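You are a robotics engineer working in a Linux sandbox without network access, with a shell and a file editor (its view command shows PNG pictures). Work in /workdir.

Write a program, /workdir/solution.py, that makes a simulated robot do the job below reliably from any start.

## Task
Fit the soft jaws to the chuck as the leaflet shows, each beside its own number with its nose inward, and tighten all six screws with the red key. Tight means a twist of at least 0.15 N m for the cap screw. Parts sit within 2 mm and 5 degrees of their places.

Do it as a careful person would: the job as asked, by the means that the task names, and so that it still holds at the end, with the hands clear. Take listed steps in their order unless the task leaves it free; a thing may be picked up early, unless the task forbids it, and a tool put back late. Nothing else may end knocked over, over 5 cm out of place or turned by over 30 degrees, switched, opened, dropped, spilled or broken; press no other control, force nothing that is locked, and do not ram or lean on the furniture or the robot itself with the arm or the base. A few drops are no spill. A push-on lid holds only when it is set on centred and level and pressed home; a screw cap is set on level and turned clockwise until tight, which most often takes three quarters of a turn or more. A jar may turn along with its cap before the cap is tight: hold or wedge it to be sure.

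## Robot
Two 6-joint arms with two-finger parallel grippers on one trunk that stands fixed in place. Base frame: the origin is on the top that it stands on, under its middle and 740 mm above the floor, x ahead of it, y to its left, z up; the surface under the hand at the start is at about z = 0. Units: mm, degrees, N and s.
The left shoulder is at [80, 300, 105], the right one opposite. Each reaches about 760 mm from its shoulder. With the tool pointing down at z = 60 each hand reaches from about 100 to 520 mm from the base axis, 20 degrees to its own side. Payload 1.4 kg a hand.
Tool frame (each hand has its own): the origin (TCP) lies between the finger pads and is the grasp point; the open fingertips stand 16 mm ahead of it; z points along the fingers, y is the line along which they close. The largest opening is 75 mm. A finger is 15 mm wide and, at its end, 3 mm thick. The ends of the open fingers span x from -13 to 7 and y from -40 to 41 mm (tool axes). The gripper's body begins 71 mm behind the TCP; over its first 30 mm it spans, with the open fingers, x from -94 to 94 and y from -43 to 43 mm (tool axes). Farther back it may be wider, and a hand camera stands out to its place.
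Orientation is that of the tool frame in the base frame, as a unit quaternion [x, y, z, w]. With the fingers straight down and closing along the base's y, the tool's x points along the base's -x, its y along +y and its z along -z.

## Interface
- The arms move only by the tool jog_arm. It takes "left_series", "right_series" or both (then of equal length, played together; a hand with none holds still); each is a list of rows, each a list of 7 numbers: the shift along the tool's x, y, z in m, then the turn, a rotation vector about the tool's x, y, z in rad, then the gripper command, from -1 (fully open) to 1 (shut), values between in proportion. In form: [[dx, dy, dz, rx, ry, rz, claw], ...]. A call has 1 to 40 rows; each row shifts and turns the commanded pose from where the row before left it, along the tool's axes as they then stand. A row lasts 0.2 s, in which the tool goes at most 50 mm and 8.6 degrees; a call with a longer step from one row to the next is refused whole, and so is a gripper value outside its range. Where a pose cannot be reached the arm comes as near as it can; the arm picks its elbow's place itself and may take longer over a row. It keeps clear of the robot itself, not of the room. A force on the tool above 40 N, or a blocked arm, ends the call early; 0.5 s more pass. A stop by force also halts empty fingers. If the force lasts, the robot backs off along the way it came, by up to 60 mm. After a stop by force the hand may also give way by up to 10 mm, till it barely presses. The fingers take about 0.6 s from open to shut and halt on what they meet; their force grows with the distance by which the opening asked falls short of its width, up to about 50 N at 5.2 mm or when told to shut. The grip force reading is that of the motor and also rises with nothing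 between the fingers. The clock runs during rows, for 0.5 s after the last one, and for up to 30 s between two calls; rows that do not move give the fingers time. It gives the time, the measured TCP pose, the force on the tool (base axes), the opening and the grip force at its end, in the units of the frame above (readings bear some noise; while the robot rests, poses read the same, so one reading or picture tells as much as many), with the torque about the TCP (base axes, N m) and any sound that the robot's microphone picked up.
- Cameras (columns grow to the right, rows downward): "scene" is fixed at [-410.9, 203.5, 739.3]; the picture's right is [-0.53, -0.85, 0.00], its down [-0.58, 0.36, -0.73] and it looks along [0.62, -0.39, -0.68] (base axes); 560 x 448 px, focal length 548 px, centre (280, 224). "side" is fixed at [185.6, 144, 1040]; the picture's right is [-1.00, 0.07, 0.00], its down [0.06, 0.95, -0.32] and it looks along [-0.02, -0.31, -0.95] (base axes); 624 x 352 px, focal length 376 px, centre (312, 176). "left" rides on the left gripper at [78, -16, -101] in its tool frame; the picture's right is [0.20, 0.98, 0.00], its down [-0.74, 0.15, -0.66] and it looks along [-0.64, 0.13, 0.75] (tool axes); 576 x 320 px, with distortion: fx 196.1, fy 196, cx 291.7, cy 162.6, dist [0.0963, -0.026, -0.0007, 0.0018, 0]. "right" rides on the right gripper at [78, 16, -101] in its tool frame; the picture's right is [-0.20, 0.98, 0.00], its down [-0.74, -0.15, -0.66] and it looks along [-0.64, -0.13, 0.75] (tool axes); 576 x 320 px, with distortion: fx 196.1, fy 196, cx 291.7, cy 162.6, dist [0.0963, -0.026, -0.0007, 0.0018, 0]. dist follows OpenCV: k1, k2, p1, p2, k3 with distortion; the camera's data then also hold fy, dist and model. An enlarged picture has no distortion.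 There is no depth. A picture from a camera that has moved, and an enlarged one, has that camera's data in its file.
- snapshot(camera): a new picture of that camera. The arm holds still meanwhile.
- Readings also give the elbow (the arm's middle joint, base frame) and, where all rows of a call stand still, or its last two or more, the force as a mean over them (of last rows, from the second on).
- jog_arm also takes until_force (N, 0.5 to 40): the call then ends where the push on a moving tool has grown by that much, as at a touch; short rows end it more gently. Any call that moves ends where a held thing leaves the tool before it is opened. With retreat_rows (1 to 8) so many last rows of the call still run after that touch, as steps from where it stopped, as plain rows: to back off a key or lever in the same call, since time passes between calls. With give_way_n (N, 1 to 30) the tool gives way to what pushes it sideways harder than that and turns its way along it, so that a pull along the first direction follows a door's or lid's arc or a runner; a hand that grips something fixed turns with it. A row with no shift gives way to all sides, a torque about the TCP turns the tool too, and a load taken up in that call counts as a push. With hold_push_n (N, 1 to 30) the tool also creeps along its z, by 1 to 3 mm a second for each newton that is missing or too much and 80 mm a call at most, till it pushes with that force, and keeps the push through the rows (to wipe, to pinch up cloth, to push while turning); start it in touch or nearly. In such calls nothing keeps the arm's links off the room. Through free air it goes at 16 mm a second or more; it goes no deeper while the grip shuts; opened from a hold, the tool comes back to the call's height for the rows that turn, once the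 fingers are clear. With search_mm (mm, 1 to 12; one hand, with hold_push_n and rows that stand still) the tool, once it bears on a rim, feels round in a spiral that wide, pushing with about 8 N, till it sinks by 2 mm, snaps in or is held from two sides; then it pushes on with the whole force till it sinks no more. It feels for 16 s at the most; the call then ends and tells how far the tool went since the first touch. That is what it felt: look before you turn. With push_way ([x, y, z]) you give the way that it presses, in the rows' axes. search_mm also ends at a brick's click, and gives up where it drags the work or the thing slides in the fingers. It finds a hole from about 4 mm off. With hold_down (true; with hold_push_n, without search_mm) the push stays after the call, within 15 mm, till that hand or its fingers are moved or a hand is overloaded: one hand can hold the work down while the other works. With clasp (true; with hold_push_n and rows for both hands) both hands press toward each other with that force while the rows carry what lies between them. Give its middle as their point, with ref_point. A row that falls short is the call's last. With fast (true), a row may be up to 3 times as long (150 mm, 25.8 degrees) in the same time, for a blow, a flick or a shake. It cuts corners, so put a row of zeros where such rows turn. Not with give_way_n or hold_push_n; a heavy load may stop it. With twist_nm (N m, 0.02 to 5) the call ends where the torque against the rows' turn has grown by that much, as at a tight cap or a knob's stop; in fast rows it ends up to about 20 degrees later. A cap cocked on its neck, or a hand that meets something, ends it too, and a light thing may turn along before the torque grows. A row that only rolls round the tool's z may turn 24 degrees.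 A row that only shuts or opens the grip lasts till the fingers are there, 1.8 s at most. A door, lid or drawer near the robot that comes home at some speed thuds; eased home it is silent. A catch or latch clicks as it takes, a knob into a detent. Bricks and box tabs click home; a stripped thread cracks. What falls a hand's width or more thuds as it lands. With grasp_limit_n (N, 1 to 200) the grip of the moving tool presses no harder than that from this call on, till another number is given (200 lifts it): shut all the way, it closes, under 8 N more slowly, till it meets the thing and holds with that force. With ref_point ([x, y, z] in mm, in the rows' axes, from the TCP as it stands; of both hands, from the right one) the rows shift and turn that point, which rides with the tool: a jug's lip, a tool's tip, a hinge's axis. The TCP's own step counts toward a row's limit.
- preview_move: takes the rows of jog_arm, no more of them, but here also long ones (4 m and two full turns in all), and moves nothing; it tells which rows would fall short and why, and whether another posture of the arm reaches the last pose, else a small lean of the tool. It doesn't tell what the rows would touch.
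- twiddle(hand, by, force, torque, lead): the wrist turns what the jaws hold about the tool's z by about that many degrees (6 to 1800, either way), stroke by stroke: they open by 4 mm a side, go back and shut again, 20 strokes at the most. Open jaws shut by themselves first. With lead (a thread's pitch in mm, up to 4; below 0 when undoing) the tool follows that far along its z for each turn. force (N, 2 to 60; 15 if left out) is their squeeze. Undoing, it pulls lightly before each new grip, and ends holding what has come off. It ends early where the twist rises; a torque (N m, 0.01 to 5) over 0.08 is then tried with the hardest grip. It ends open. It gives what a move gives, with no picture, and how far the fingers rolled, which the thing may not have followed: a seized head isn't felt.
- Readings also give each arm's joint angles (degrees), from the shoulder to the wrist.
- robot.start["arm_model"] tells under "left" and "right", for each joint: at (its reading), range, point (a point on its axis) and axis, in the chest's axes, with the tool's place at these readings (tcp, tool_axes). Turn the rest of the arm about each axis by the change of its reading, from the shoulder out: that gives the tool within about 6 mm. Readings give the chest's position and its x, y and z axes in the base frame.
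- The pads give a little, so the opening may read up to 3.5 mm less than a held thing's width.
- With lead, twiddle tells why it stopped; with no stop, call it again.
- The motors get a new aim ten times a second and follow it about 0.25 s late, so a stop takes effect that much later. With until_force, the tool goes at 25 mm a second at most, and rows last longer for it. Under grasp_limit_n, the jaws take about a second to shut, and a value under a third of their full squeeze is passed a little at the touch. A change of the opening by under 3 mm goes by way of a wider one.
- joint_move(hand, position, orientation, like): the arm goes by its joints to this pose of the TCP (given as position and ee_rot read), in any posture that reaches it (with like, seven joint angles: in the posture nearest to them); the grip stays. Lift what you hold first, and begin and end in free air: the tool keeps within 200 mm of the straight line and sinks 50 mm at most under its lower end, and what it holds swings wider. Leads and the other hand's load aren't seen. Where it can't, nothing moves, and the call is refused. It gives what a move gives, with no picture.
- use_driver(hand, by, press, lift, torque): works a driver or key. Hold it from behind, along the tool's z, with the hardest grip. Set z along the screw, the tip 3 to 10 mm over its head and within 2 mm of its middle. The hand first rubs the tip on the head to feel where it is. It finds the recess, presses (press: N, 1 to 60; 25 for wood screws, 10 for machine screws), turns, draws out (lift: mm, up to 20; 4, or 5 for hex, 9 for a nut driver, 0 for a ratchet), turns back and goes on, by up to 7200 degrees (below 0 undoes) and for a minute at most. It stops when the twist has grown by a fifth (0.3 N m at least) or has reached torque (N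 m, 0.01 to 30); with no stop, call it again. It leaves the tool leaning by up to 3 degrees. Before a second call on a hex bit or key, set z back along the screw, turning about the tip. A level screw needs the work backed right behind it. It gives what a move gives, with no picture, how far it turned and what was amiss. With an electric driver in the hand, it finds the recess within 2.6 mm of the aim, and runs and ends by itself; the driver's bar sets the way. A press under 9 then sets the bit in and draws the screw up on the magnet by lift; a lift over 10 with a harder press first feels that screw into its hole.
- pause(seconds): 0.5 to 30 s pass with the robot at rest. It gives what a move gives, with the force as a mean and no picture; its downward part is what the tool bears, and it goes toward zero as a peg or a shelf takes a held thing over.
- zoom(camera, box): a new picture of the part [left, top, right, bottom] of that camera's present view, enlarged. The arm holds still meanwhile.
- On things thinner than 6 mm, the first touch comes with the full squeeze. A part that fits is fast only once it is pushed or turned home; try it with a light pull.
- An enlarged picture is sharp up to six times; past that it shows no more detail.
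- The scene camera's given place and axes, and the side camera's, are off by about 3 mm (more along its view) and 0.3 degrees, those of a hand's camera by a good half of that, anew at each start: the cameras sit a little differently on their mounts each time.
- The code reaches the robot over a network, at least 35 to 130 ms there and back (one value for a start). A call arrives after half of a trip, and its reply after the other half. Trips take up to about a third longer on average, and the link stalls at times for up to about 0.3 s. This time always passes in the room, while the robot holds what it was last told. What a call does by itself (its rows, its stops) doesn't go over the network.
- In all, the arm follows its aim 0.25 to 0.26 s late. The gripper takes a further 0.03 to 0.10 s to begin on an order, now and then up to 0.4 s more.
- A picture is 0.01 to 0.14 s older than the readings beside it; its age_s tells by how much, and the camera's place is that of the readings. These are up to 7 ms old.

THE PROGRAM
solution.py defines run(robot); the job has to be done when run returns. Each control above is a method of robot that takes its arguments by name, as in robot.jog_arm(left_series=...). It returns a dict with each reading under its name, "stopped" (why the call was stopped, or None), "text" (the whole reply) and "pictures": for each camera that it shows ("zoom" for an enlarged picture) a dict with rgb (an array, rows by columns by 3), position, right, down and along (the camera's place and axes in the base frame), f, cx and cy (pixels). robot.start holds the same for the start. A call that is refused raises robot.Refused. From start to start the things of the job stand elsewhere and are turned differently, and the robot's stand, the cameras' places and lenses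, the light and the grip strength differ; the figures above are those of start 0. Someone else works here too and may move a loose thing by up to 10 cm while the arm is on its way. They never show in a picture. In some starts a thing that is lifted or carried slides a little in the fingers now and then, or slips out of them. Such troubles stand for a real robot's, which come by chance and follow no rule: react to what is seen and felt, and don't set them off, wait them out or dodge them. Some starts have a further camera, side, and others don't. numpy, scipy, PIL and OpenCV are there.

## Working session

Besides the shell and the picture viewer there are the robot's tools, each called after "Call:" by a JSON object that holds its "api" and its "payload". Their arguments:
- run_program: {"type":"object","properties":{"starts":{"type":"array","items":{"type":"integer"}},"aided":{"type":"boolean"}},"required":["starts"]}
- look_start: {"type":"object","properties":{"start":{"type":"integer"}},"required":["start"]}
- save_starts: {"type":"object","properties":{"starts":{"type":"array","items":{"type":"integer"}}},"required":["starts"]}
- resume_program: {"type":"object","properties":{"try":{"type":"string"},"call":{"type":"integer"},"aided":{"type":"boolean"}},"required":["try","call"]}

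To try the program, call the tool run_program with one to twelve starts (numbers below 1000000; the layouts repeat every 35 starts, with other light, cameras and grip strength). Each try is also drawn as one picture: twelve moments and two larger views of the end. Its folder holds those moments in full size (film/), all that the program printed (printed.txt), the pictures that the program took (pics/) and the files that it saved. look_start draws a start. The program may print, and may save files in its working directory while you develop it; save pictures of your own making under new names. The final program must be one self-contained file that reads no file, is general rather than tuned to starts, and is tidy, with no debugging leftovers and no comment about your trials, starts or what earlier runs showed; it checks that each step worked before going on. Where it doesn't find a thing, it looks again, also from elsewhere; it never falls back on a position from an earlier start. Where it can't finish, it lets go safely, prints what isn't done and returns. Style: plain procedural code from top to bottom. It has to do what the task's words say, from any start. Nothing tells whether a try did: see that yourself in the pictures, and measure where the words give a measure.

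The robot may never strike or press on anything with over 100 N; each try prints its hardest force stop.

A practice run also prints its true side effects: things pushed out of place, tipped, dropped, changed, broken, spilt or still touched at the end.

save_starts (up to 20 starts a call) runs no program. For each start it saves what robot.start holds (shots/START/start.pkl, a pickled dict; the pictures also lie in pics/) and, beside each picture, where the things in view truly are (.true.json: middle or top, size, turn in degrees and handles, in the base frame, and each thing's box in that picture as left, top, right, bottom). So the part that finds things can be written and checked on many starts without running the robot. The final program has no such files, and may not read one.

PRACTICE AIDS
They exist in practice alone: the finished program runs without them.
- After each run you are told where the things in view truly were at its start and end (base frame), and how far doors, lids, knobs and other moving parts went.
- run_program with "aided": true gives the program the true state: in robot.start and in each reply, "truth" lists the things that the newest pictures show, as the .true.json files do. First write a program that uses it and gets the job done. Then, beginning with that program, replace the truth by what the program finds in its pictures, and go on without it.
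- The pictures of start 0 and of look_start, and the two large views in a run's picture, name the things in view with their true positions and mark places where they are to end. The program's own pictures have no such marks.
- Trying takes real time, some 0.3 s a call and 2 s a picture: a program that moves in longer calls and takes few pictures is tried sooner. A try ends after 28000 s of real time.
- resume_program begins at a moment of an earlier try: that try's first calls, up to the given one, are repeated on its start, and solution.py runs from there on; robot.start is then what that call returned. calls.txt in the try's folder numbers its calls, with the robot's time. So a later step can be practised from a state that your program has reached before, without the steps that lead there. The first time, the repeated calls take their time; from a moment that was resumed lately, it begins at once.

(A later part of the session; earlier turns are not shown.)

```bash
cd /workdir; cat dev/m5.py
```

```text
from m4 import *

# ---------------------------------------------------------------- looking round


def wide_view(arm):
    return prepare(look(arm, box=[0, 0, *arm.size]), arm.mount)


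def peaks(picture, colour, sigma, least, most=12):
    """Pixels of small patches that stand out in this colour, strongest first."""
    plane = picture.rgb.astype("f4") @ np.array(colour, "f4")
    if colour is DARK:
        plane = -60 * np.log(15 - plane)
    blob = cv2.GaussianBlur(plane, (0, 0), sigma) - cv2.GaussianBlur(plane, (0, 0), 3 * sigma)
    blob[picture.hidden > 0] = 0
    width = 2 * int(2.5 * sigma) + 1
    v, u = np.nonzero((blob >= cv2.dilate(blob, np.ones((width, width)))) & (blob > least))
    order = np.argsort(-blob[v, u])[:most]
    return np.c_[u, v][order].astype(float)


def spot_chuck(picture):
    """The best place for the chuck that pairs of coloured labels suggest: (score, pose)."""
    chuck, best = make_chuck(np.eye(4)), (0., None)
    labels = [polar(62, 30 + 120 * k) for k in range(3)]
    spots = [at_height(picture, peaks(picture, HUES[k], 2.5, 14, 8), CHUCK_TOP) for k in range(3)]
    for k in range(3):
        known = labels[(k + 1) % 3] - labels[k]
        for a in spots[k]:
            for b in spots[(k + 1) % 3]:
                if abs(np.linalg.norm(b - a) / np.linalg.norm(known) - 1) < .25 and np.linalg.norm(a - picture.pose[:3, 3]) < 520:
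                    yaw = (np.arctan2(*(b - a)[1::-1]) - np.arctan2(*known[1::-1])) / DEG
                    T = flat(*(a + b) / 2, yaw) @ frame(-labels[k] - known / 2)
                    found = fit([picture], T, chuck.outline, (20, 20, 20, 4, 4, 6), reaches=(6, 4, 2.5, 2))
                    if found.count > best[0]:
                        best = found.count, found.pose
    return best


def table_map(pictures, middle, half, step, z=0.):
    """The pictures laid on a level plane: their colours (NaN where unseen) and the plane's points."""
    axis = np.arange(-half, half + 1, step)
    points = np.stack([*np.meshgrid(middle[0] + axis, middle[1] + axis), np.full((len(axis),) * 2, z)], -1)
    layers = []
    for picture in pictures:
        X = apply(inverse(picture.pose), points)
        layers.append(np.where(in_sight(picture, X)[..., None], sample(blurred(picture, 1.), pixels(picture, X)), np.nan))
    return np.array(layers), points


def spot_leaflet(pictures, chuck):
    """The card stands behind the chuck and faces the robot. Its foot is a long straight border between the table and white paper."""
    layers, points = table_map(pictures, chuck.pose[:2, 3], 480, 4.)
    white, n = layers.min(-1), len(points)
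    seen = np.isfinite(white)
    white = (np.nansum(white, 0) / np.maximum(seen.sum(0), 1)).astype("f4")
    planes = np.dstack([white, seen.any(0).astype("f4")])
    best = (0., None)
    for yaw in np.arctan2(*chuck.pose[1::-1, 3]) / DEG + np.arange(-160, 21, 2):
        M = cv2.getRotationMatrix2D(((n - 1) / 2,) * 2, yaw, 1)
        turned = cv2.warpAffine(planes, M, (n, n))

        def mean(width, dx, dy):
            box = np.roll(cv2.blur(turned, (width, 4)), (-dy, -dx), (0, 1))
            return box[..., 0] / np.maximum(box[..., 1], .01), box[..., 1]
        (paper, a), (table, b) = mean(105, 0, 3), mean(105, 0, -2)
        score = (paper - table) * np.minimum(np.minimum(a, b) / .7, 1)
        for side in (-1, 1):
            (inner, a), (outer, b) = mean(5, side * 49, 3), mean(5, side * 57, 3)
            score += .2 * (inner - outer) * np.minimum(a, b)
        score[:n // 2 + 20] = score[n // 2 + 90:] = score[:, :n // 2 - 75] = score[:, n // 2 + 75:] = 0
        v, u = np.unravel_index(np.argmax(score), score.shape)
        if score[v, u] > best[0]:
            best = score[v, u], flat(*chuck.pose[:2, 3], 0, yaw) @ frame((4 * (u - (n - 1) / 2), 4 * (v - (n - 1) / 2) + 96, 0))
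    return best


def lookout(arm, heading, radius=180., roll=0.):
    return frame(np.r_[arm.base, 0] + polar(radius, heading, 195.), facing(heading, radius / 9 - 12) @ spin(2, roll * DEG))


def bearing_of(arm, point):
    return np.arctan2(*(np.asarray(point)[:2] - arm.base)[::-1]) / DEG


def of_kind(arm, *kinds):
    return [t for t in arm.things if t.kind in kinds]


def locate(picture, thing, poses, reach, spread, level=True):
    """Search for the thing within reach (mm) of these poses, then fit it. spread as for fit."""
    scale = picture.f / np.linalg.norm(poses[0][:3, 3] - picture.pose[:3, 3])
    score, T = slide(picture, poses, thing.outline, reach * scale, level or None)
    coarse = max(4., reach * scale / 6)
    found = fit([picture], T, thing.outline, spread, reaches=(coarse, (coarse + 3) / 2, 3, 2.5, 2.5))
    found.score = score
    return found


def viewpoints(arm, point, spot, yaws, tilts, leans, margin):
    """Free poses from which the point lies at that spot of the tool's frame, with their joint readings."""
    yaw, tilt, lean = grid(bearing_of(arm, point) + np.array(yaws), tilts, leans)
    R = facing(yaw, tilt, lean)
    poses = frame(point - R @ np.array(spot, float), R)
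    spare, free = rate(arm, poses, floor=arm.floor)
    poses = poses[(spare > 3) & (free > margin)]
    return poses, joints_for(arm, poses)


def spread_out(arm, poses, q, count):
    """That many of the poses, as unlike as can be, in an order that keeps the way short."""
    chosen = [np.argmin(span(q, arm.q))]
    while len(chosen) < min(count, len(q)):
        chosen.append(np.argmax(np.min([np.linalg.norm((q - q[k]) * [1, 1.5, 1.5, 1, 1.2, .7], axis=1) for k in chosen], 0)))
    here, order = arm.q, []
    while chosen:
        order.append(chosen.pop(np.argmin(span(q[chosen], here))))
        here = q[order[-1]]
    return poses[order]


def sight(arm, thing, reach, hide=()):
    """Look at a thing that stands about where it is thought to be. Returns the picture and the fit."""
    picture = view(arm, outline_points(thing), 4 + reach, hide)
    return picture, locate(picture, thing, [thing.pose], reach, (reach, reach, reach, 4, 4, 5), False)


def calibrate_on(arm, thing, height, spot, count):
    point = apply(thing.pose, (0, 0, 0 if thing.kind == "chuck" else 20))
    poses, q = viewpoints(arm, point, spot, range(-105, 106, 15), (-10, 0, 10, 20, 30, 40, 50), (-25, -12, 0, 12, 25), 12)
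    if len(poses) == 0:
        raise Trouble("no place to look at the " + thing.kind + " from")
    for T in spread_out(arm, poses, q, count):
        travel(arm, T)
        picture, found = sight(arm, thing, 14)
        dbg("cal", round(found.share, 2), found.count, between(thing.pose, found.pose)[:3], arm.q / DEG)
        if found.share > .55 and found.count > 70:
            note_sighting(arm, picture, found)
            calibrate(arm, thing, height)
    dbg("calibrated", len(arm.samples), arm.bias / DEG, arm.sag / DEG, between(arm.stated_mount, arm.mount) / [1, 1, 1, DEG, DEG, DEG], thing.pose[:3, 3], yaw_of(thing.pose))


def find_chuck(arm):
    """Sweep the table with the hand's camera; find the chuck and the leaflet, and calibrate on the chuck."""
    here, pictures, chuck = true_pose(arm), [], None
    bearing, radius = bearing_of(arm, here[:3, 3]), np.linalg.norm(here[:2, 3] - arm.base)
    raised = frame(np.r_[arm.base, 0] + polar(radius - 15, bearing, max(here[2, 3], 150)), facing(bearing, 10))
    play(arm, eased(arm.aim, np.clip(joints_for(arm, np.array([raised, lookout(arm, bearing)])), LOW, HIGH), 12))
    for heading in (-45, -15, 10, 35, 60, 85):
        play(arm, eased(arm.aim, [joints_for(arm, lookout(arm, heading))], 12))
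        pictures.append(wide_view(arm))
        count, T = spot_chuck(pictures[-1])
        if count > 130:
            chuck = make_chuck(T)
            picture, found = sight(arm, chuck, 5)
            note_sighting(arm, picture, found)
    if chuck is None:
        raise Trouble("the chuck isn't found")
    calibrate(arm, chuck, CHUCK_TOP)
    leaflet = make_leaflet(np.eye(4), 25)
    arm.things += [chuck, leaflet]
    for berth in (25, 8):
        for picture in pictures:
            picture.pose = true_pose(arm, picture.q) @ arm.mount
        leaflet.pose, leaflet.berth = spot_leaflet(pictures, chuck)[1], berth
        dbg("leaflet", leaflet.pose[:2, 3], yaw_of(leaflet.pose))
        if berth == 25:
            calibrate_on(arm, chuck, CHUCK_TOP, (25, 0, 105), 9)
    return chuck


def park(arm):
    """Fold the arm away to its own side."""
    for heading in (70, 50, 90):
        try:
            return travel(arm, lookout(arm, heading if arm.hand == "left" else -heading, 170))
        except Trouble as trouble:
            dbg("park", trouble)


def behind(picture, points, things):
    """Which of these points are hidden by the things."""
    eye = picture.pose[:3, 3]
    return distance(points[:, None] + np.linspace(0, 1, 80)[:, None] * (eye - points[:, None]), things).min(1) < 0


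def suspects(arm, picture, spots, height, far, screens):
    """The points at this height which these pixels show, unless too far off or behind things of those kinds."""
    points = at_height(picture, spots, height)
    points = points[np.linalg.norm(points - picture.pose[:3, 3], axis=1) < far]
    return points[~behind(picture, points, of_kind(arm, "mast", "leaflet", *screens))]


def box_about(point, half, low=0, high=0):
    return point + np.c_[tuple(grid((-half, half), (-half, half), (low, high)))]


def hue_number(colour):
    """Which of the three label colours this is most like."""
    tint = colour - colour.mean(-1, keepdims=True)
    return np.argmax(tint @ unit(np.array([[1, -.42, -.58], [.55, .4, -.95], [-1, .1, .9]])).T, -1)


def spot_jaw(arm, picture, k):
    """Enlarge each patch of this jaw's colour until one proves to be the jaw."""
    spots = peaks(picture, HUES[k], 2., 9, 14)
    spots = spots[hue_number(blurred(picture, 1.)[spots[:, 1].astype(int), spots[:, 0].astype(int)]) == k]
    for point in suspects(arm, picture, spots, 22, 560, ("chuck", "block", "key", "holder", "jaw"))[:3]:
        close, jaw = view(arm, box_about(point, 55), 2), make_jaw(k, np.eye(4))
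        found = locate(close, jaw, [flat(*point[:2], 0, yaw) for yaw in range(0, 360, 12)], 26, (20, 20, 10, 3, 3, 10))
        label = sample(blurred(close, 1.), project(close, apply(found.pose, np.c_[tuple(grid((-3, 3), (-8, 8), (30,)))]))[None])
        dbg("jaw?", k, point, round(found.score, 2), round(found.share, 2), found.count, found.pose[:3, 3], round(yaw_of(found.pose)))
        if found.share > .62 and found.count > 45 and hue_number(label[0].mean(0)) == k:
            jaw.pose = flat(*at_height(close, project(close, apply(found.pose, 24 * UP)), 24)[:2], 0, yaw_of(found.pose))
            return arm.things.append(jaw)


def spot_jaws(arm, picture):
    for k in {0, 1, 2} - {jaw.number for jaw in of_kind(arm, "jaw")}:
        spot_jaw(arm, picture, k)
    return len(of_kind(arm, "jaw")) == 3


def spot_key(arm, picture):
    """Enlarge each red patch until one proves to be the key's handle, standing in its holder."""
    for point in suspects(arm, picture, peaks(picture, RED, 4., 8, 8), KEY, 750, ("chuck", "jaw"))[:3]:
        close, key, bearing = view(arm, box_about(point, 50, -80, 15), 2), make_key(np.eye(4), 36), bearing_of(arm, point)
        found = locate(close, key, [flat(*point[:2], 10, bearing + yaw) for yaw in range(-84, 90, 12)], 35, (30, 30, 3, 1.5, 1.5, 10))
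        dbg("key?", point, round(found.score, 2), round(found.share, 2), found.count, found.pose[:3, 3], round(yaw_of(found.pose)))
        if found.share > .6 and found.count > 35:
            key.pose = flat(*at_height(close, project(close, apply(found.pose, (0, 0, 90))), 100)[:2], 10, yaw_of(found.pose))
            arm.things[:] = [t for t in arm.things if t.kind != "holder"] + [key, make_holder(key)]
            return True
    return False


def spot_block(arm, picture):
    """Enlarge each wide patch of the colour of wood until one proves to be the block."""
    for point in suspects(arm, picture, peaks(picture, TAN, 11., 12, 4), BLOCK, 600, ("chuck", "jaw", "key", "holder"))[:3]:
        layers, points = table_map([picture], point, 160, 4., BLOCK)
        tan = np.nan_to_num(layers[0] @ TAN, nan=-999)
        regions = cv2.connectedComponents((tan > (tan[38:43, 38:43].max() + np.median(tan[tan > -999])) / 2).astype("u1"))[1]
        wood = points[regions == regions[38:43, 38:43].max()]
        if 4500 < 16 * len(wood) < 24000:
            close, block = view(arm, box_about(wood.mean(0), 90), 2), make_block(np.eye(4))
            found = locate(close, block, [flat(*wood.mean(0)[:2], 0, yaw) for yaw in range(0, 180, 6)], 45, (30, 30, 3, 1, 1, 10))
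            dbg("block?", wood.mean(0), 16 * len(wood), round(found.score, 2), round(found.share, 2), found.count, found.pose[:3, 3], round(yaw_of(found.pose)))
            if found.share > .62 and found.count > 40:
                block.pose = flat(*at_height(close, project(close, apply(found.pose, BLOCK * UP)), BLOCK)[:2], 0, yaw_of(found.pose))
                return arm.things.append(block)


def rests(arm, point):
    """The ways in which a screw can stand, lean or lie about this point."""
    screws, ground = [], [0.]
    for chuck in of_kind(arm, "chuck"):
        out = np.abs(apply(inverse(chuck.pose), point)[:2]).max() - 95
        ground = [0.] * int(out > -12) + [PLATE] * int(out < 12)
    for block in of_kind(arm, "block"):
        local = apply(inverse(block.pose), point)[:2]
        out = np.abs(local) - (70, 50)
        if np.linalg.norm(BLOCK_HOLES[:, :2] - local, axis=1).min() < 24:
            screws.append(make_screw(frame([*point[:2], PLATE]), BLOCK - PLATE))
        if abs(out.max()) < 28:
            ways = [yaw_of(block.pose) + (180 * (local[k] > 0), 270 - 180 * (local[k] < 0))[k] for k in (0, 1) if abs(out[k]) < 28]
            screws += [make_screw(flat(*point[:2], 16.5, way + more) @ frame(R=spin(1, 35 * DEG)) @ frame(-17.5 * UP)) for way in ways for more in (-20, 0, 20)]
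        ground = ground * int(out.max() > -20) + [BLOCK] * int(out.max() < 5)
    for z in ground:
        screws += [make_screw(frame([*point[:2], z]))] * int(z < BLOCK)
        screws += [make_screw(flat(*point[:2], z + 5.4, yaw) @ frame(R=spin(1, 84 * DEG)) @ frame(-17.5 * UP)) for yaw in range(0, 360, 15)]
    return screws


def darkness(picture, screw):
    """How bright the brighter parts of the screw's axis are, against what lies beside it."""
    rows, _, u, normal = lay_outline(picture, screw.pose, screw.outline)
    axis = project(picture, apply(screw.pose, np.linspace(screw.sunk + 3, SCREW - 3, 12)[:, None] * UP))
    inside, beside = (sample(blurred(picture, 1.5), p[None])[0].mean(1) for p in (axis, u + 5 * normal))
    return np.percentile(inside, 80) / np.median(beside) if len(u) else 9.


def make_out_screw(arm, pictures, point, reach):
    """The screw, standing, leaning or lying, that best explains these pictures of the point, if any does."""
    lifted = [Bag(**{**vars(p), "rgb": 40 * np.log(25 + p.rgb.astype("f4")), "blurs": {}}) for p in pictures]
    best, screws = (.55, None), rests(arm, point)
    for upright, views in ((True, pictures), (False, lifted)):
        guesses = []
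        for screw in [s for s in screws if (s.pose[2, 2] > .99) == upright and best[0] < .85]:
            scores, poses = zip(*[slide(p, [screw.pose], screw.outline, reach * p.f / np.linalg.norm(point - p.pose[:3, 3]), True) for p in views])
            screw.pose = poses[-1]
            guesses.append((np.mean(scores) - .015 * np.linalg.norm((poses[0] - poses[-1])[:3, 3]), screw))
        for score, screw in [guess for guess in sorted(guesses, key=lambda guess: -guess[0]) if guess[0] > .5][:1 if upright else 2]:
            middle = middle_of(screw)
            poses = [flat(*middle, yaw) @ frame(-middle) @ screw.pose for yaw in ([0] if upright else range(-9, 10, 3))]
            found = locate(views[-1], screw, poses, 3, (1.5, 1.5, 1.5, 1, 1, 1) if upright else (1, 1, 1, 6, 4, 1))
            screw.pose = found.pose
            dbg("screw?", point, "score %.2f share %.2f n %d dark %.2f tilt %.0f sunk %d" % (score, found.share, found.count, darkness(pictures[-1], screw), np.arccos(min(1, screw.pose[2, 2])) / DEG, screw.sunk), middle_of(screw))
            if found.share > best[0] and found.count > 25 and darkness(pictures[-1], screw) < 2 * found.share - .85:
                best = found.share, screw
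    return best[1]


def stands_apart(picture, point):
    """Whether the dark patch at this point has lighter ground on most sides."""
    scale, image = picture.f / np.linalg.norm(point - picture.pose[:3, 3]), blurred(picture, 1.)
    light = sample(image, (project(picture, point) + polar(np.r_[0, np.full(16, 24 * scale)], 22.5 * np.arange(17))[:, :2])[None])[0].mean(1)
    return (light[1:] > 1.3 * light[0] + 3).sum() > 9


def spot_screws(arm, picture):
    """Enlarge each dark patch of about a screw's size."""
    for point in suspects(arm, picture, peaks(picture, DARK, 2.2, 12, 40), 20, 520, ("jaw", "key", "holder")):
        known = [Bag(pose=s.pose, solids=s.solids, berth=7) for s in of_kind(arm, "screw")]
        bodies = [Bag(pose=c.pose, solids=c.solids[:1]) for c in of_kind(arm, "chuck")]
        if len(known) < 6 and 90 < np.linalg.norm(point[:2] - arm.base) < 720 and stands_apart(picture, point) and not behind(picture, point[None], known + bodies)[0]:
            screw = make_out_screw(arm, [view(arm, box_about(point, 28), 2)], point, 14)
            if screw and distance(middle_of(screw), known) > 0:
                arm.things.append(screw)
    return len(of_kind(arm, "screw")) == 6


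def spot_tools(arm, picture):
    spot_jaws(arm, picture)
    if not of_kind(arm, "key"):
        spot_key(arm, picture)
    if not of_kind(arm, "block"):
        spot_block(arm, picture)
    return bool(of_kind(arm, "key") and of_kind(arm, "block"))


def survey(arm, middle, reach, spotter, stops):
    """Look over the table about a point, always from where most that is new shows, till the spotter has all it seeks."""
    off = np.c_[tuple(grid(*[np.arange(-reach, reach, 30)] * 2, (18,)))] + [*arm.dice.uniform(0, 30, 2), 0]
    points, away = off + [*middle[:2], 0], np.linalg.norm(off, axis=1) / reach
    hidden = (distance(points, arm.things) < 0) | (apply(inverse(of_kind(arm, "leaflet")[0].pose), points)[:, 1] > 60)
    chance = np.maximum(1 - away ** 2, 0) ** 2 * ~hidden
    heading, radius, roll = grid(range(-105, 121, 15) if arm.hand == "right" else range(-130, -39, 15), (170, 240, 310, 380), range(-90, 91, 45))
    poses = lookout(arm, heading + arm.dice.uniform(-5, 5), radius, roll)
    spare, free = rate(arm, poses, floor=arm.floor)
    poses = poses[(spare > 1) & (free > 15)]
    X = apply(inverse(poses @ arm.mount), points)
    blank = prepare(Bag(rgb=np.zeros(arm.size[::-1]), pose=arm.mount, gap=arm.gap, **arm.lens), arm.mount)
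    shown, q = in_sight(blank, X) & (np.linalg.norm(X, axis=2) < 460), joints_for(arm, poses)
    for _ in range(min(stops, len(poses))):
        k = np.argmax(shown @ chance / (1 + span(q, arm.q) / 400))
        travel(arm, poses[k])
        picture = wide_view(arm)
        dbg("lookout", arm.hand, poses[k][:3, 3], round(q[k, 5] / DEG), spotter.__name__, "%.1f of %.1f" % (shown[k] @ chance, chance.sum()))
        if spotter(arm, picture):
            return True
        chance[shown[k]] *= np.where(behind(picture, points[shown[k]], arm.things), .6, .12)
        shown[k] = False
    return False
```

```bash
cd /workdir; f=runs/035_start46/printed.txt; wc $f; grep -n "== step\|TROUBLE" $f | cut -c1-140; n=$(grep -n "key hover" $f | head -1 | cut -d: -f1); sed -n "$n,+130p" $f | cut -c1-150
```

```text
  653  7624 39784 runs/035_start46/printed.txt
49:== step 0 at 88 s cpu 8 CHECKPOINT s0 call 79
59:== step 1 at 132 s cpu 9 CHECKPOINT s1 call 101
69:== step 2 at 190 s cpu 9 CHECKPOINT s2 call 124
86:== step 3 at 288 s cpu 11 CHECKPOINT s3 call 157
96:== step 4 at 343 s cpu 11 CHECKPOINT s4 call 179
108:== step 5 at 389 s cpu 12 CHECKPOINT s5 call 208
120:== step 6 at 427 s cpu 13 CHECKPOINT s6 call 236
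132:== step 7 at 464 s cpu 14 CHECKPOINT s7 call 264
144:== step 8 at 514 s cpu 16 CHECKPOINT s8 call 291
157:== step 9 at 564 s cpu 17 CHECKPOINT s9 call 323
162:TROUBLE the screw isn't where it was seen
163:== step 10 at 570 s cpu 18 CHECKPOINT s10 call 326
208:TROUBLE the screw isn't where it was seen
209:== step 11 at 638 s cpu 31 CHECKPOINT s11 call 395
245:TROUBLE the screw isn't where it was seen
246:== step 12 at 694 s cpu 43 CHECKPOINT s12 call 441
279:== step 13 at 786 s cpu 52 CHECKPOINT s13 call 505
317:== step 14 at 1073 s cpu 53 CHECKPOINT s14 call 564
334:TROUBLE the key doesn't find a screw's socket
335:== step 15 at 1250 s cpu 54 CHECKPOINT s15 call 619
382:== step 16 at 1453 s cpu 55 CHECKPOINT s16 call 694
411:TROUBLE the key doesn't find a screw's socket
412:== step 17 at 1623 s cpu 56 CHECKPOINT s17 call 771
455:TROUBLE the key doesn't find a screw's socket
456:== step 18 at 1938 s cpu 57 CHECKPOINT s18 call 874
496:TROUBLE the key doesn't find a screw's socket
497:== step 19 at 2269 s cpu 58 CHECKPOINT s19 call 974
527:TROUBLE the key doesn't find a screw's socket
528:== step 20 at 2474 s cpu 60 CHECKPOINT s20 call 1058
553:== step 21 at 2598 s cpu 61 CHECKPOINT s21 call 1100
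565:TROUBLE the key doesn't find a screw's socket
566:== step 22 at 2687 s cpu 61 CHECKPOINT s22 call 1136
602:TROUBLE the key doesn't find a screw's socket
603:== step 23 at 2851 s cpu 63 CHECKPOINT s23 call 1227
652:TROUBLE the key doesn't find a screw's socket
653:== step 24 at 3084 s cpu 64 CHECKPOINT s24 call 1351
key hover 0.0 55.0 0.9913793103448276 115 [ 5.87  2.89 -5.16 -0.92  0.37 -0.39] [1.13 0.16 0.23 0.1  0.24 0.12]
grasp key 17.2 54.9
in hand 0.92 76 [-1.69 -0.17 -1.86 -0.83  2.97 -0.03] [0.69 0.15 0.2  0.15 0.7  0.35] gap 17.2
in hand 0.87 73 [-0.04 -0.02 -0.32  0.18  2.06  0.38] [0.82 0.16 0.24 0.16 0.76 0.37] gap 17.2
strokes 57.49999999999999 -62.50000000000001 touch [ 1.43 -4.78 -3.77]
   entry 0 0 [-2.98 -0.53 -4.42] 0
      hold [-0.7 -0.2 -0. ] 0.7
   stroke 120 [-0.29  0.72 -0.56] 3.2 0 0.05 None
   entry 0 0 [-0.1   0.04 -4.31] 0
   stroke 240 [ 0.91 -0.5  -0.51] 3.3 0 0.06 None
   entry 0 0 [ 0.77  0.32 -4.05] 0
   stroke 359 [ 1.09  0.02 -0.67] 3.1 1 -0.0 None
   entry 0 0 [ 0.74 -0.26 -4.28] 0
   stroke 480 [ 1.63 -0.38 -0.44] 3.3 0 0.04 None
   entry 0 0 [ 0.55 -0.16 -4.12] 0
   stroke 600 [ 2.03 -0.64 -0.71] 3.1 0 0.05 None
   entry 0 0 [ 0.83  0.01 -4.24] 0
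   stroke 720 [ 2.5  -0.74 -0.78] 3.0 0 0.04 None
   entry 0 0 [ 1.2  -0.23 -3.95] 0
   stroke 840 [ 2.31 -0.87 -1.  ] 2.8 0 0.0 None
   entry 0 0 [ 1.04 -0.09 -3.87] 0
   stroke 960 [ 2.17 -0.62 -1.26] 2.5 0 0.03 None
   entry 0 0 [ 0.56 -0.36 -4.36] 0
   stroke 1080 [ 2.2  -0.33 -1.05] 2.7 0 0.03 None
   entry 0 0 [ 0.99  0.14 -4.04] 0
   stroke 1200 [ 2.31 -0.58 -1.24] 2.5 0 0.05 None
   entry 0 0 [ 1.    0.09 -3.94] 0
   stroke 1320 [ 2.48 -0.91 -1.44] 2.3 0 0.03 None
   entry 0 0 [ 0.94 -0.11 -4.11] 0
   stroke 1440 [ 2.15 -0.05 -1.45] 2.3 0 0.06 None
   entry 0 0 [ 1.15 -0.03 -4.2 ] 0
STOP stopped in row 4 (right hand): the torque grew by the amount asked; the commanded pose is now the measured one 17.2 [ 26.71 -21.59 120.72  39.77 
   stroke 1461 [ 1.77  1.62 -2.28] 1.5 99 -0.07 stopped in row 4 (right hand): the torque grew by the amount asked; the commanded pose is now the meas
   wring 3 0.08
   wring 6 0.32
   wring 9 0.41
in hand 0.94 82 [-0.3   0.54 -2.1   0.26 -0.86  0.26] [0.7  0.17 0.19 0.15 0.4  0.31] gap 17.2
== step 14 at 1073 s cpu 53 CHECKPOINT s14 call 564
in hand 0.95 83 [-0.44  0.05 -0.08  0.04 -0.65  0.31] [0.75 0.17 0.2  0.14 0.42 0.31] gap 17.2
strokes 57.49999999999999 -62.50000000000001 touch [ 0.28 -2.68 -2.37]
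   entry 0 0 [-0.42 -2.68 -2.63] -66
      hold [-1.6  1.9  0.4] 2.6
   stroke 119 [ 3.06 -0.33  1.37] 3.7 1 0.08 None
   entry 0 0 [-5.88  0.68 -6.8 ] 0
   entry 0 0 [-0.87 -1.36  0.03] -66
   entry 1 2 [ 0.59 -0.24 -0.91] -66
   entry 1 -2 [-5.32 -1.76 -7.2 ] -1
   entry 2 0 [ 1.3  -0.48 -3.54] -66
   stroke 240 [ 3.94 -0.45  2.04] 4.4 0 0.08 None
   entry 0 0 [-1.03 -2.41 -0.94] 0
   entry 0 0 [-6.67  0.62 -7.54] -1
   entry 1 2 [ 0.54  1.83 -1.14] -66
   entry 1 -2 [-5.77 -1.25 -7.75] 0
   entry 2 0 [ 0.49 -1.32 -2.25] -66
TROUBLE the key doesn't find a screw's socket
== step 15 at 1250 s cpu 54 CHECKPOINT s15 call 619
in hand 0.96 76 [-3.58  0.07 -1.15  0.01 -0.28 -0.22] [0.7  0.16 0.23 0.16 0.66 0.35] gap 17.2
   feel 0 [ 2.78 -0.17  5.93]
   feel 1 [0.8  0.51 5.96]
   feel 2 [-0.19 -3.43  5.74]
   feel 3 [ 2.54 -2.24 -1.93]
   feel 4 [-0.4   1.26  5.88]
   feel 5 [ 2.27 -4.43 -2.46]
   feel 6 [5.58 3.45 6.03]
   feel 7 [-1.13 -3.06  6.06]
   feel 8 [ 2.19 -4.65 -5.27]
   deeper -9.196133868885127
key down [ 3.07 -5.81  2.1 ]
key hover 0.0 55.0 0.989247311827957 92 [-5.14 -0.68 -0.41 -1.12  0.47 -0.18] [1.2  0.18 0.24 0.11 0.24 0.16]
grasp key 17.2 54.4
in hand 0.93 76 [-3.29  0.43 -1.84 -0.44  2.75  0.03] [0.69 0.15 0.2  0.15 0.69 0.34] gap 17.2
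in hand 0.92 76 [-1.88 -0.03 -0.25  0.14  2.02  0.31] [0.82 0.16 0.23 0.16 0.73 0.34] gap 17.2
strokes 57.49999999999999 -62.50000000000001 touch [ 1.17 -3.57 -3.74]
   entry 0 0 [-1.85  0.24 -4.03] 0
      hold [-0.9 -0.1  0.2] 1.0
   stroke 359 [ 0.01  0.54 -0.87] 2.9 0 0.05 None
   entry 0 0 [ 0.49  0.67 -4.23] 0
   stroke 479 [ 0.98 -0.48 -1.18] 2.6 0 0.05 None
   entry 0 0 [-0.   -0.34 -4.43] 0
   stroke 599 [ 1.52 -0.48 -1.16] 2.6 0 0.08 None
   entry 0 0 [ 0.57 -0.08 -4.18] 0
   stroke 719 [ 1.42 -0.49 -1.34] 2.4 0 0.05 None
   entry 0 0 [ 0.87 -0.16 -4.2 ] 0
   stroke 839 [ 1.73 -0.81 -1.33] 2.4 1 0.01 None
   entry 0 0 [ 0.81 -0.26 -4.05] 0
   stroke 959 [ 1.94 -0.95 -1.54] 2.2 0 0.02 None
   entry 0 0 [-1.12 -2.02  0.48] 0
   entry 0 0 [ 1.08 -0.01 -4.38] 0
   stroke 1079 [ 2.08 -0.89 -1.57] 2.2 0 0.04 None
   entry 0 0 [ 0.89 -0.12 -3.99] 0
   stroke 1199 [ 1.92 -0.59 -1.49] 2.3 1 0.01 None
   entry 0 0 [ 0.84  0.16 -4.34] 0
   stroke 1319 [ 2.47 -0.81 -1.46] 2.3 0 0.02 None
   entry 0 0 [ 1.16  0.12 -4.23] 0
   stroke 1439 [ 2.   -0.99 -1.96] 1.8 0 0.05 None
   entry 0 0 [ 1.08 -0.01 -4.1 ] 0
STOP stopped in row 17 (right hand): the torque grew by the amount asked; the commanded pose is now the measured one 17.2 [ 66.79  -4.17 104.46  56.92
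   stroke 1550 [ 3.2  -1.56 -1.73] 2.0 9 -0.02 stopped in row 17 (right hand): the torque grew by the amount asked; the commanded pose is now the meas
   wring 3 0.06
   wring 6 0.31
   wring 9 0.43
in hand 0.94 73 [-6.37  1.36 -3.15  0.68  2.58  0.12] [0.71 0.16 0.21 0.17 0.75 0.35] gap 17.2
== step 16 at 1453 s cpu 55 CHECKPOINT s16 call 694
in hand 0.92 72 [-2.61 -0.12 -0.19 -0.06  1.64  0.25] [0.77 0.17 0.21 0.17 0.77 0.35] gap 17.2
strokes 30.0 -30.0 touch [-1.58 -3.29 -3.09]
   entry 0 0 [-1.84  0.58 -4.08] 0
      hold [-1.3  0.6  0.3] 1.4
   stroke 59 [-1.   -0.38  0.72] 3.8 1 0.05 None
   entry 0 0 [-0.23  0.34 -3.96] 0
   stroke 119 [-0.15 -0.32  0.6 ] 3.7 1 0.02 None
   entry 0 0 [ 0.22  0.11 -3.89] 0
   stroke 179 [-0.21 -0.26  0.38] 3.5 1 -0.01 None
   entry 0 0 [ 0.29  0.19 -3.09] 0
   stroke 239 [0.37 0.15 1.46] 4.5 1 0.02 None
   entry 0 0 [ 0.58 -0.1  -3.55] 0
   stroke 299 [0.79 0.18 1.42] 4.5 1 0.02 None
   entry 0 0 [ 0.65  0.22 -2.6 ] 0
   stroke 359 [1.19 0.02 2.65] 5.7 1 0.07 None
   entry 0 0 [ 0.47  0.04 -3.2 ] 0
   stroke 420 [ 1.46 -0.42  2.06] 5.1 0 0.05 None
   entry 0 0 [-0.83  0.15 -1.16] 0
   entry 0 0 [-2.47 -0.58 -0.53] -66
   entry 1 2 [-0.76  1.13 -0.3 ] -66
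   entry 1 -2 [-2.43 -3.08 -0.38] -66
   entry 2 0 [ 1.98  0.07 -4.12] 0
   stroke 480 [2.43 0.15 2.39] 5.5 0 -0.0 None
   entry 0 0 [-1.75  0.09 -1.32] 0
   entry 0 0 [-3.27 -1.81 -0.41] -66
   entry 1 2 [-1.4   1.53 -0.37] -66
   entry 1 -2 [-2.24 -3.15 -0.89] -66
   entry 2 0 [-0.64 -1.84 -0.47] -66
```

```bash
cd /workdir; f=runs/035_start46/printed.txt; sed -n "411,560p" $f | cut -c1-100 | grep -v "^STOP"; grep -n "calibrated" $f | cut -c1-260
```

```text
TROUBLE the key doesn't find a screw's socket
== step 17 at 1623 s cpu 56 CHECKPOINT s17 call 771
in hand 0.92 70 [-3.94  0.72 -1.53  0.02 -0.22 -0.34] [0.79 0.18 0.25 0.16 0.66 0.33] gap 17.2
   feel 0 [ 1.54 -0.92 -1.98]
   feel 1 [ 1.43  0.01 -1.29]
   feel 2 [ 1.15 -2.1  -0.53]
   feel 3 [ 1.64  0.16 -3.19]
   deeper -9.927494812959111
key down [ 2.22 -0.97  1.43]
key hover 0.0 55.0 0.9578947368421052 91 [-3.05 -1.43  0.44 -1.2   0.44 -0.44] [1.3  0.18 0.25 0.11 
grasp key 17.2 54.8
in hand 0.92 76 [-2.79 -0.92 -1.57 -1.01  2.6   0.08] [0.68 0.14 0.2  0.15 0.67 0.34] gap 17.2
in hand 0.89 74 [-1.13  0.   -0.21  0.16  1.52  0.29] [0.76 0.16 0.22 0.16 0.76 0.35] gap 17.2
strokes 30.0 -30.0 touch [-2.51 -2.54 -2.87]
   entry 0 0 [-2.25  0.26 -4.  ] 0
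      hold [-1.2  0.3 -0.1] 1.2
   stroke 539 [-0.15 -0.93 -0.91] 2.0 1 0.02 None
   entry 0 0 [-0.39 -0.56 -4.44] 0
   stroke 599 [-0.17 -1.04 -0.95] 1.9 1 0.02 None
   entry 0 0 [ 0.12  0.03 -3.89] 0
   stroke 659 [ 0.54 -1.5  -1.27] 1.6 1 0.07 None
   entry 0 0 [ 0.35 -0.47 -3.29] 0
   stroke 719 [ 0.25 -1.15 -0.73] 2.1 1 0.01 None
   entry 0 0 [ 0.61 -0.15 -3.63] 0
   stroke 779 [ 0.91 -0.85 -0.74] 2.1 1 0.05 None
   entry 0 0 [ 0.5  -0.48 -3.25] 0
   stroke 839 [ 0.93 -0.89 -0.2 ] 2.7 1 0.07 None
   entry 0 0 [-1.3  -0.42 -0.39] 0
   entry 0 0 [-0.77 -1.08 -3.46] -66
   stroke 839 [ 2.32 -1.64 -1.43] 1.4 0 -0.05 None
   entry 0 0 [-1.5   0.12 -0.8 ] 0
   entry 0 0 [-1.86 -1.25  0.02] -66
   entry 1 2 [ 0.29 -0.5  -2.86] -66
   stroke 839 [ 3.04 -1.62 -0.47] 2.4 0 -0.08 None
   entry 0 0 [-2.09  0.33 -1.6 ] 0
   entry 0 0 [-2.57  0.23 -0.88] -66
   entry 1 2 [-0.21  1.38 -0.98] -66
   entry 1 -2 [ 0.4  -1.86 -4.65] -66
   stroke 839 [ 4.21 -1.02 -0.22] 2.6 0 -0.01 None
   entry 0 0 [-5.52  1.93 -5.57] -1
   entry 0 0 [-5.56  4.16 -5.71] 0
   entry 1 2 [-4.91  4.32 -5.98] -1
   entry 1 -2 [-5.95  1.83 -6.14] 0
   entry 2 0 [-5.14  2.13 -6.49] -1
TROUBLE the key doesn't find a screw's socket
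== step 18 at 1938 s cpu 57 CHECKPOINT s18 call 874
in hand 0.92 73 [-8.23  2.12 -2.31  1.    3.08 -0.07] [0.68 0.15 0.2  0.16 0.72 0.35] gap 17.2
   feel 0 [-0.74  1.19 -1.88]
   feel 1 [-0.41  2.7  -2.8 ]
   feel 2 [-0.79 -0.79 -1.7 ]
   feel 3 [6.18 0.57 4.21]
   feel 4 [-0.65  2.47 -0.2 ]
   feel 5 [-0.9  -1.53 -4.38]
   deeper -11.544138406602798
key down [0.13 1.94 0.68]
key hover 0.0 55.0 0.9680851063829787 91 [ 0.96 -2.55  0.67 -0.91  0.23 -0.45] [1.39 0.19 0.27 0.11 
grasp key 17.2 54.6
in hand 0.92 77 [-3.02  0.32 -1.63 -0.49  2.81  0.19] [0.7  0.15 0.2  0.15 0.7  0.35] gap 17.2
in hand 0.93 78 [-1.24 -0.09 -0.23  0.2   2.02  0.54] [0.76 0.16 0.21 0.17 0.77 0.37] gap 17.2
strokes 30.0 -30.0 touch [-0.43 -3.57 -3.01]
   entry 0 0 [-2.12  0.55 -4.18] 0
      hold [-1.7  0.8  1.4] 2.3
   stroke 898 [-0.79 -0.56 -2.39] 0.6 1 0.05 None
   entry 0 0 [-0.37  0.31 -4.15] 0
   stroke 959 [-0.07 -0.48 -2.35] 0.7 0 0.06 None
   entry 0 0 [ 0.13  0.06 -3.83] 0
   stroke 1018 [ 0.28 -0.69 -1.95] 1.1 1 0.05 None
   entry 0 0 [ 0.51  0.01 -3.09] 0
   stroke 1078 [ 0.48 -0.31 -2.22] 0.8 1 0.03 None
   entry 0 0 [ 0.26 -0.05 -3.28] 0
   stroke 1139 [ 0.88 -0.56 -2.04] 1.0 0 0.06 None
   entry 0 0 [ 0.54 -0.05 -2.86] 0
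   stroke 1199 [ 1.22 -0.43 -0.99] 2.0 0 0.02 None
   entry 0 0 [ 0.36 -0.23 -3.44] 0
   stroke 1258 [ 1.25 -0.49 -0.91] 2.1 1 0.03 None
   entry 0 0 [ 0.58 -0.11 -1.62] 0
   entry 0 0 [-2.2  -1.    0.12] -66
   entry 1 2 [-0.96  1.87  0.21] -66
   entry 1 -2 [-0.29 -2.11 -4.6 ] -66
   stroke 1258 [ 3.09 -1.01 -2.04] 1.0 0 -0.05 None
   entry 0 0 [-1.55 -0.46 -0.89] 0
   entry 0 0 [-2.83 -1.14 -0.2 ] -66
   entry 1 2 [-0.77  1.44  0.02] -66
   entry 1 -2 [ 0.06 -2.24 -0.8 ] -66
   entry 2 0 [ 0.62 -2.38 -1.05] -66
TROUBLE the key doesn't find a screw's socket
== step 19 at 2269 s cpu 58 CHECKPOINT s19 call 974
in hand 0.93 74 [-8.45  1.84 -2.63  0.6   2.52 -0.26] [0.69 0.15 0.2  0.15 0.72 0.35] gap 17.2
   feel 0 [-1.06  0.69 -3.27]
   deeper -10.10609415964791
key down [-0.19  2.11  1.47]
key hover 0.0 55.0 0.9565217391304348 88 [ 1.28 -3.45  0.41 -0.94 -1.37 -0.63] [1.46 0.19 0.32 0.11 
grasp key 17.2 54.8
in hand 0.91 82 [ 0.56 -0.08 -1.53 -0.96  0.43 -0.08] [0.65 0.14 0.19 0.13 0.45 0.32] gap 17.2
in hand 0.87 81 [ 1.83  0.04 -0.13  0.09  0.33  0.02] [0.72 0.15 0.21 0.14 0.44 0.32] gap 17.2
strokes 30.0 -30.0 touch [-0.91 -2.59 -2.75]
   entry 0 0 [-0.22 -1.58  1.42] -66
   entry 0 2.5 [1.03 2.04 1.64] -66
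   entry 0 -2.5 [-0.28 -3.55  1.24] -66
   entry 3.5 0 [ 6.12  2.79 -0.78] -66
   entry -3.5 0 [-2.72  1.4  -3.18] -66
      hold [-0.8  1.1 -2.1] 2.5
   stroke 1258 [-1.94 -2.85 -2.47] 0.3 0 -0.05 None
   entry 0 0 [-2.14 -1.95 -2.69] 0
   stroke 1317 [-1.87 -2.01 -0.73] 2.0 1 0.04 None
   entry 0 0 [-3.48 -0.16 -2.29] -1
   entry 0 0 [-2.73  0.86 -1.38] -66
   entry 1 2 [-2.    2.94 -2.75] 0
      hold [-9.6  2.3  0.6] 9.9
   entry 1 -2 [-2.38 -0.63 -2.81] 0
   stroke 1378 [ 0.07 -5.82  2.18] 4.9 0 0.04 None
   entry 0 0 [-5.91  1.97 -5.45] -1
   entry 0 0 [-5.2   2.55 -5.59] -1
   entry 1 2 [-5.12  4.06 -5.76] -1
   entry 1 -2 [-5.53 -0.15 -6.15] -1
   entry 2 0 [-5.07  2.56 -6.4 ] -1
TROUBLE the key doesn't find a screw's socket
== step 20 at 2474 s cpu 60 CHECKPOINT s20 call 1058
in hand 0.92 81 [-3.74  1.89 -1.44  0.92  1.57 -0.26] [0.63 0.14 0.19 0.13 0.46 0.31] gap 17.2
   feel 0 [ 1.51  0.2  -2.31]
   feel 1 [ 1.46  1.15 -1.22]
   feel 2 [ 1.31 -1.79 -0.18]
   feel 3 [ 1.42  0.16 -5.63]
   deeper -10.694151964949867
key down [2.14 0.05 2.13]
key hover 0.0 55.0 0.9891304347826086 91 [ 0.67 -1.04 -0.65 -1.02  2.54 -0.14] [1.44 0.19 0.24 0.12 
grasp key 17.2 55.2
in hand 0.95 78 [-6.42 -1.07 -1.27 -0.85  5.25  0.03] [0.58 0.14 0.15 0.14 0.61 0.35] gap 17.2
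in hand 0.93 77 [-0.79 -0.09 -0.15  0.27  2.36  0.64] [0.64 0.15 0.17 0.16 0.67 0.39] gap 17.2
strokes 30.0 -30.0 touch [-1.41 -3.26 -2.81]
   entry 0 0 [-2.04  0.11 -3.62] 0
      hold [-2.   1.   1.3] 2.6
   stroke 1437 [-0.77 -0.6  -3.95] -1.1 1 0.07 None
   entry 0 0 [-0.25  0.29 -3.29] 0
   stroke 1498 [-0.48 -0.25 -3.14] -0.3 0 0.06 None
   entry 0 0 [ 0.26 -0.13 -3.29] 0
   stroke 1523 [ 0.39 -0.45 -3.59] -0.8 35 -0.01 stopped in row 5 (right hand): the torque grew by t
   wring 3 0.27
   wring 6 0.32
   wring 9 0.44
in hand 0.91 75 [-2.78  0.98 -0.47  0.43  2.06  0.76] [0.64 0.16 0.17 0.16 0.61 0.38] gap 17.2
== step 21 at 2598 s cpu 61 CHECKPOINT s21 call 1100
in hand 0.88 72 [-2.44  0.05 -0.22 -0.03  0.55  0.35] [0.63 0.15 0.17 0.16 0.73 0.4 ] gap 17.2
strokes 30.0 -30.0 touch [-1.73 -4.76 -3.  ]
   entry 0 0 [ 0.42 -0.89 -2.38] -66
      hold [-1.5  1.1 -0.2] 1.8
   stroke 0 [2.38 3.32 1.59] 4.6 -5 0.06 stopped in row 1 (right hand): the torque grew by the amoun
   entry 0 0 [-7.79  3.99 -7.17] 0
11:calibrated 13 [-0.    0.43 -0.41 -1.41 -2.37 -0.93] [-0.    0.01  0.12  0.06 -0.11  0.  ] [ 0.66  0.45 -0.23 -0.39 -0.18 -0.21] [ 247.81 -104.39   55.5 ] 45.93246063806963
79:calibrated 4 [ 0.    0.44 -0.29 -0.24 -0.73  4.22] [-0.    0.03  0.02  0.55  0.16 -0.  ] [ 0.8   0.73 -1.   -0.1  -0.1  -0.08] [-77.05 137.12   0.  ] 53.341081337651055
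```

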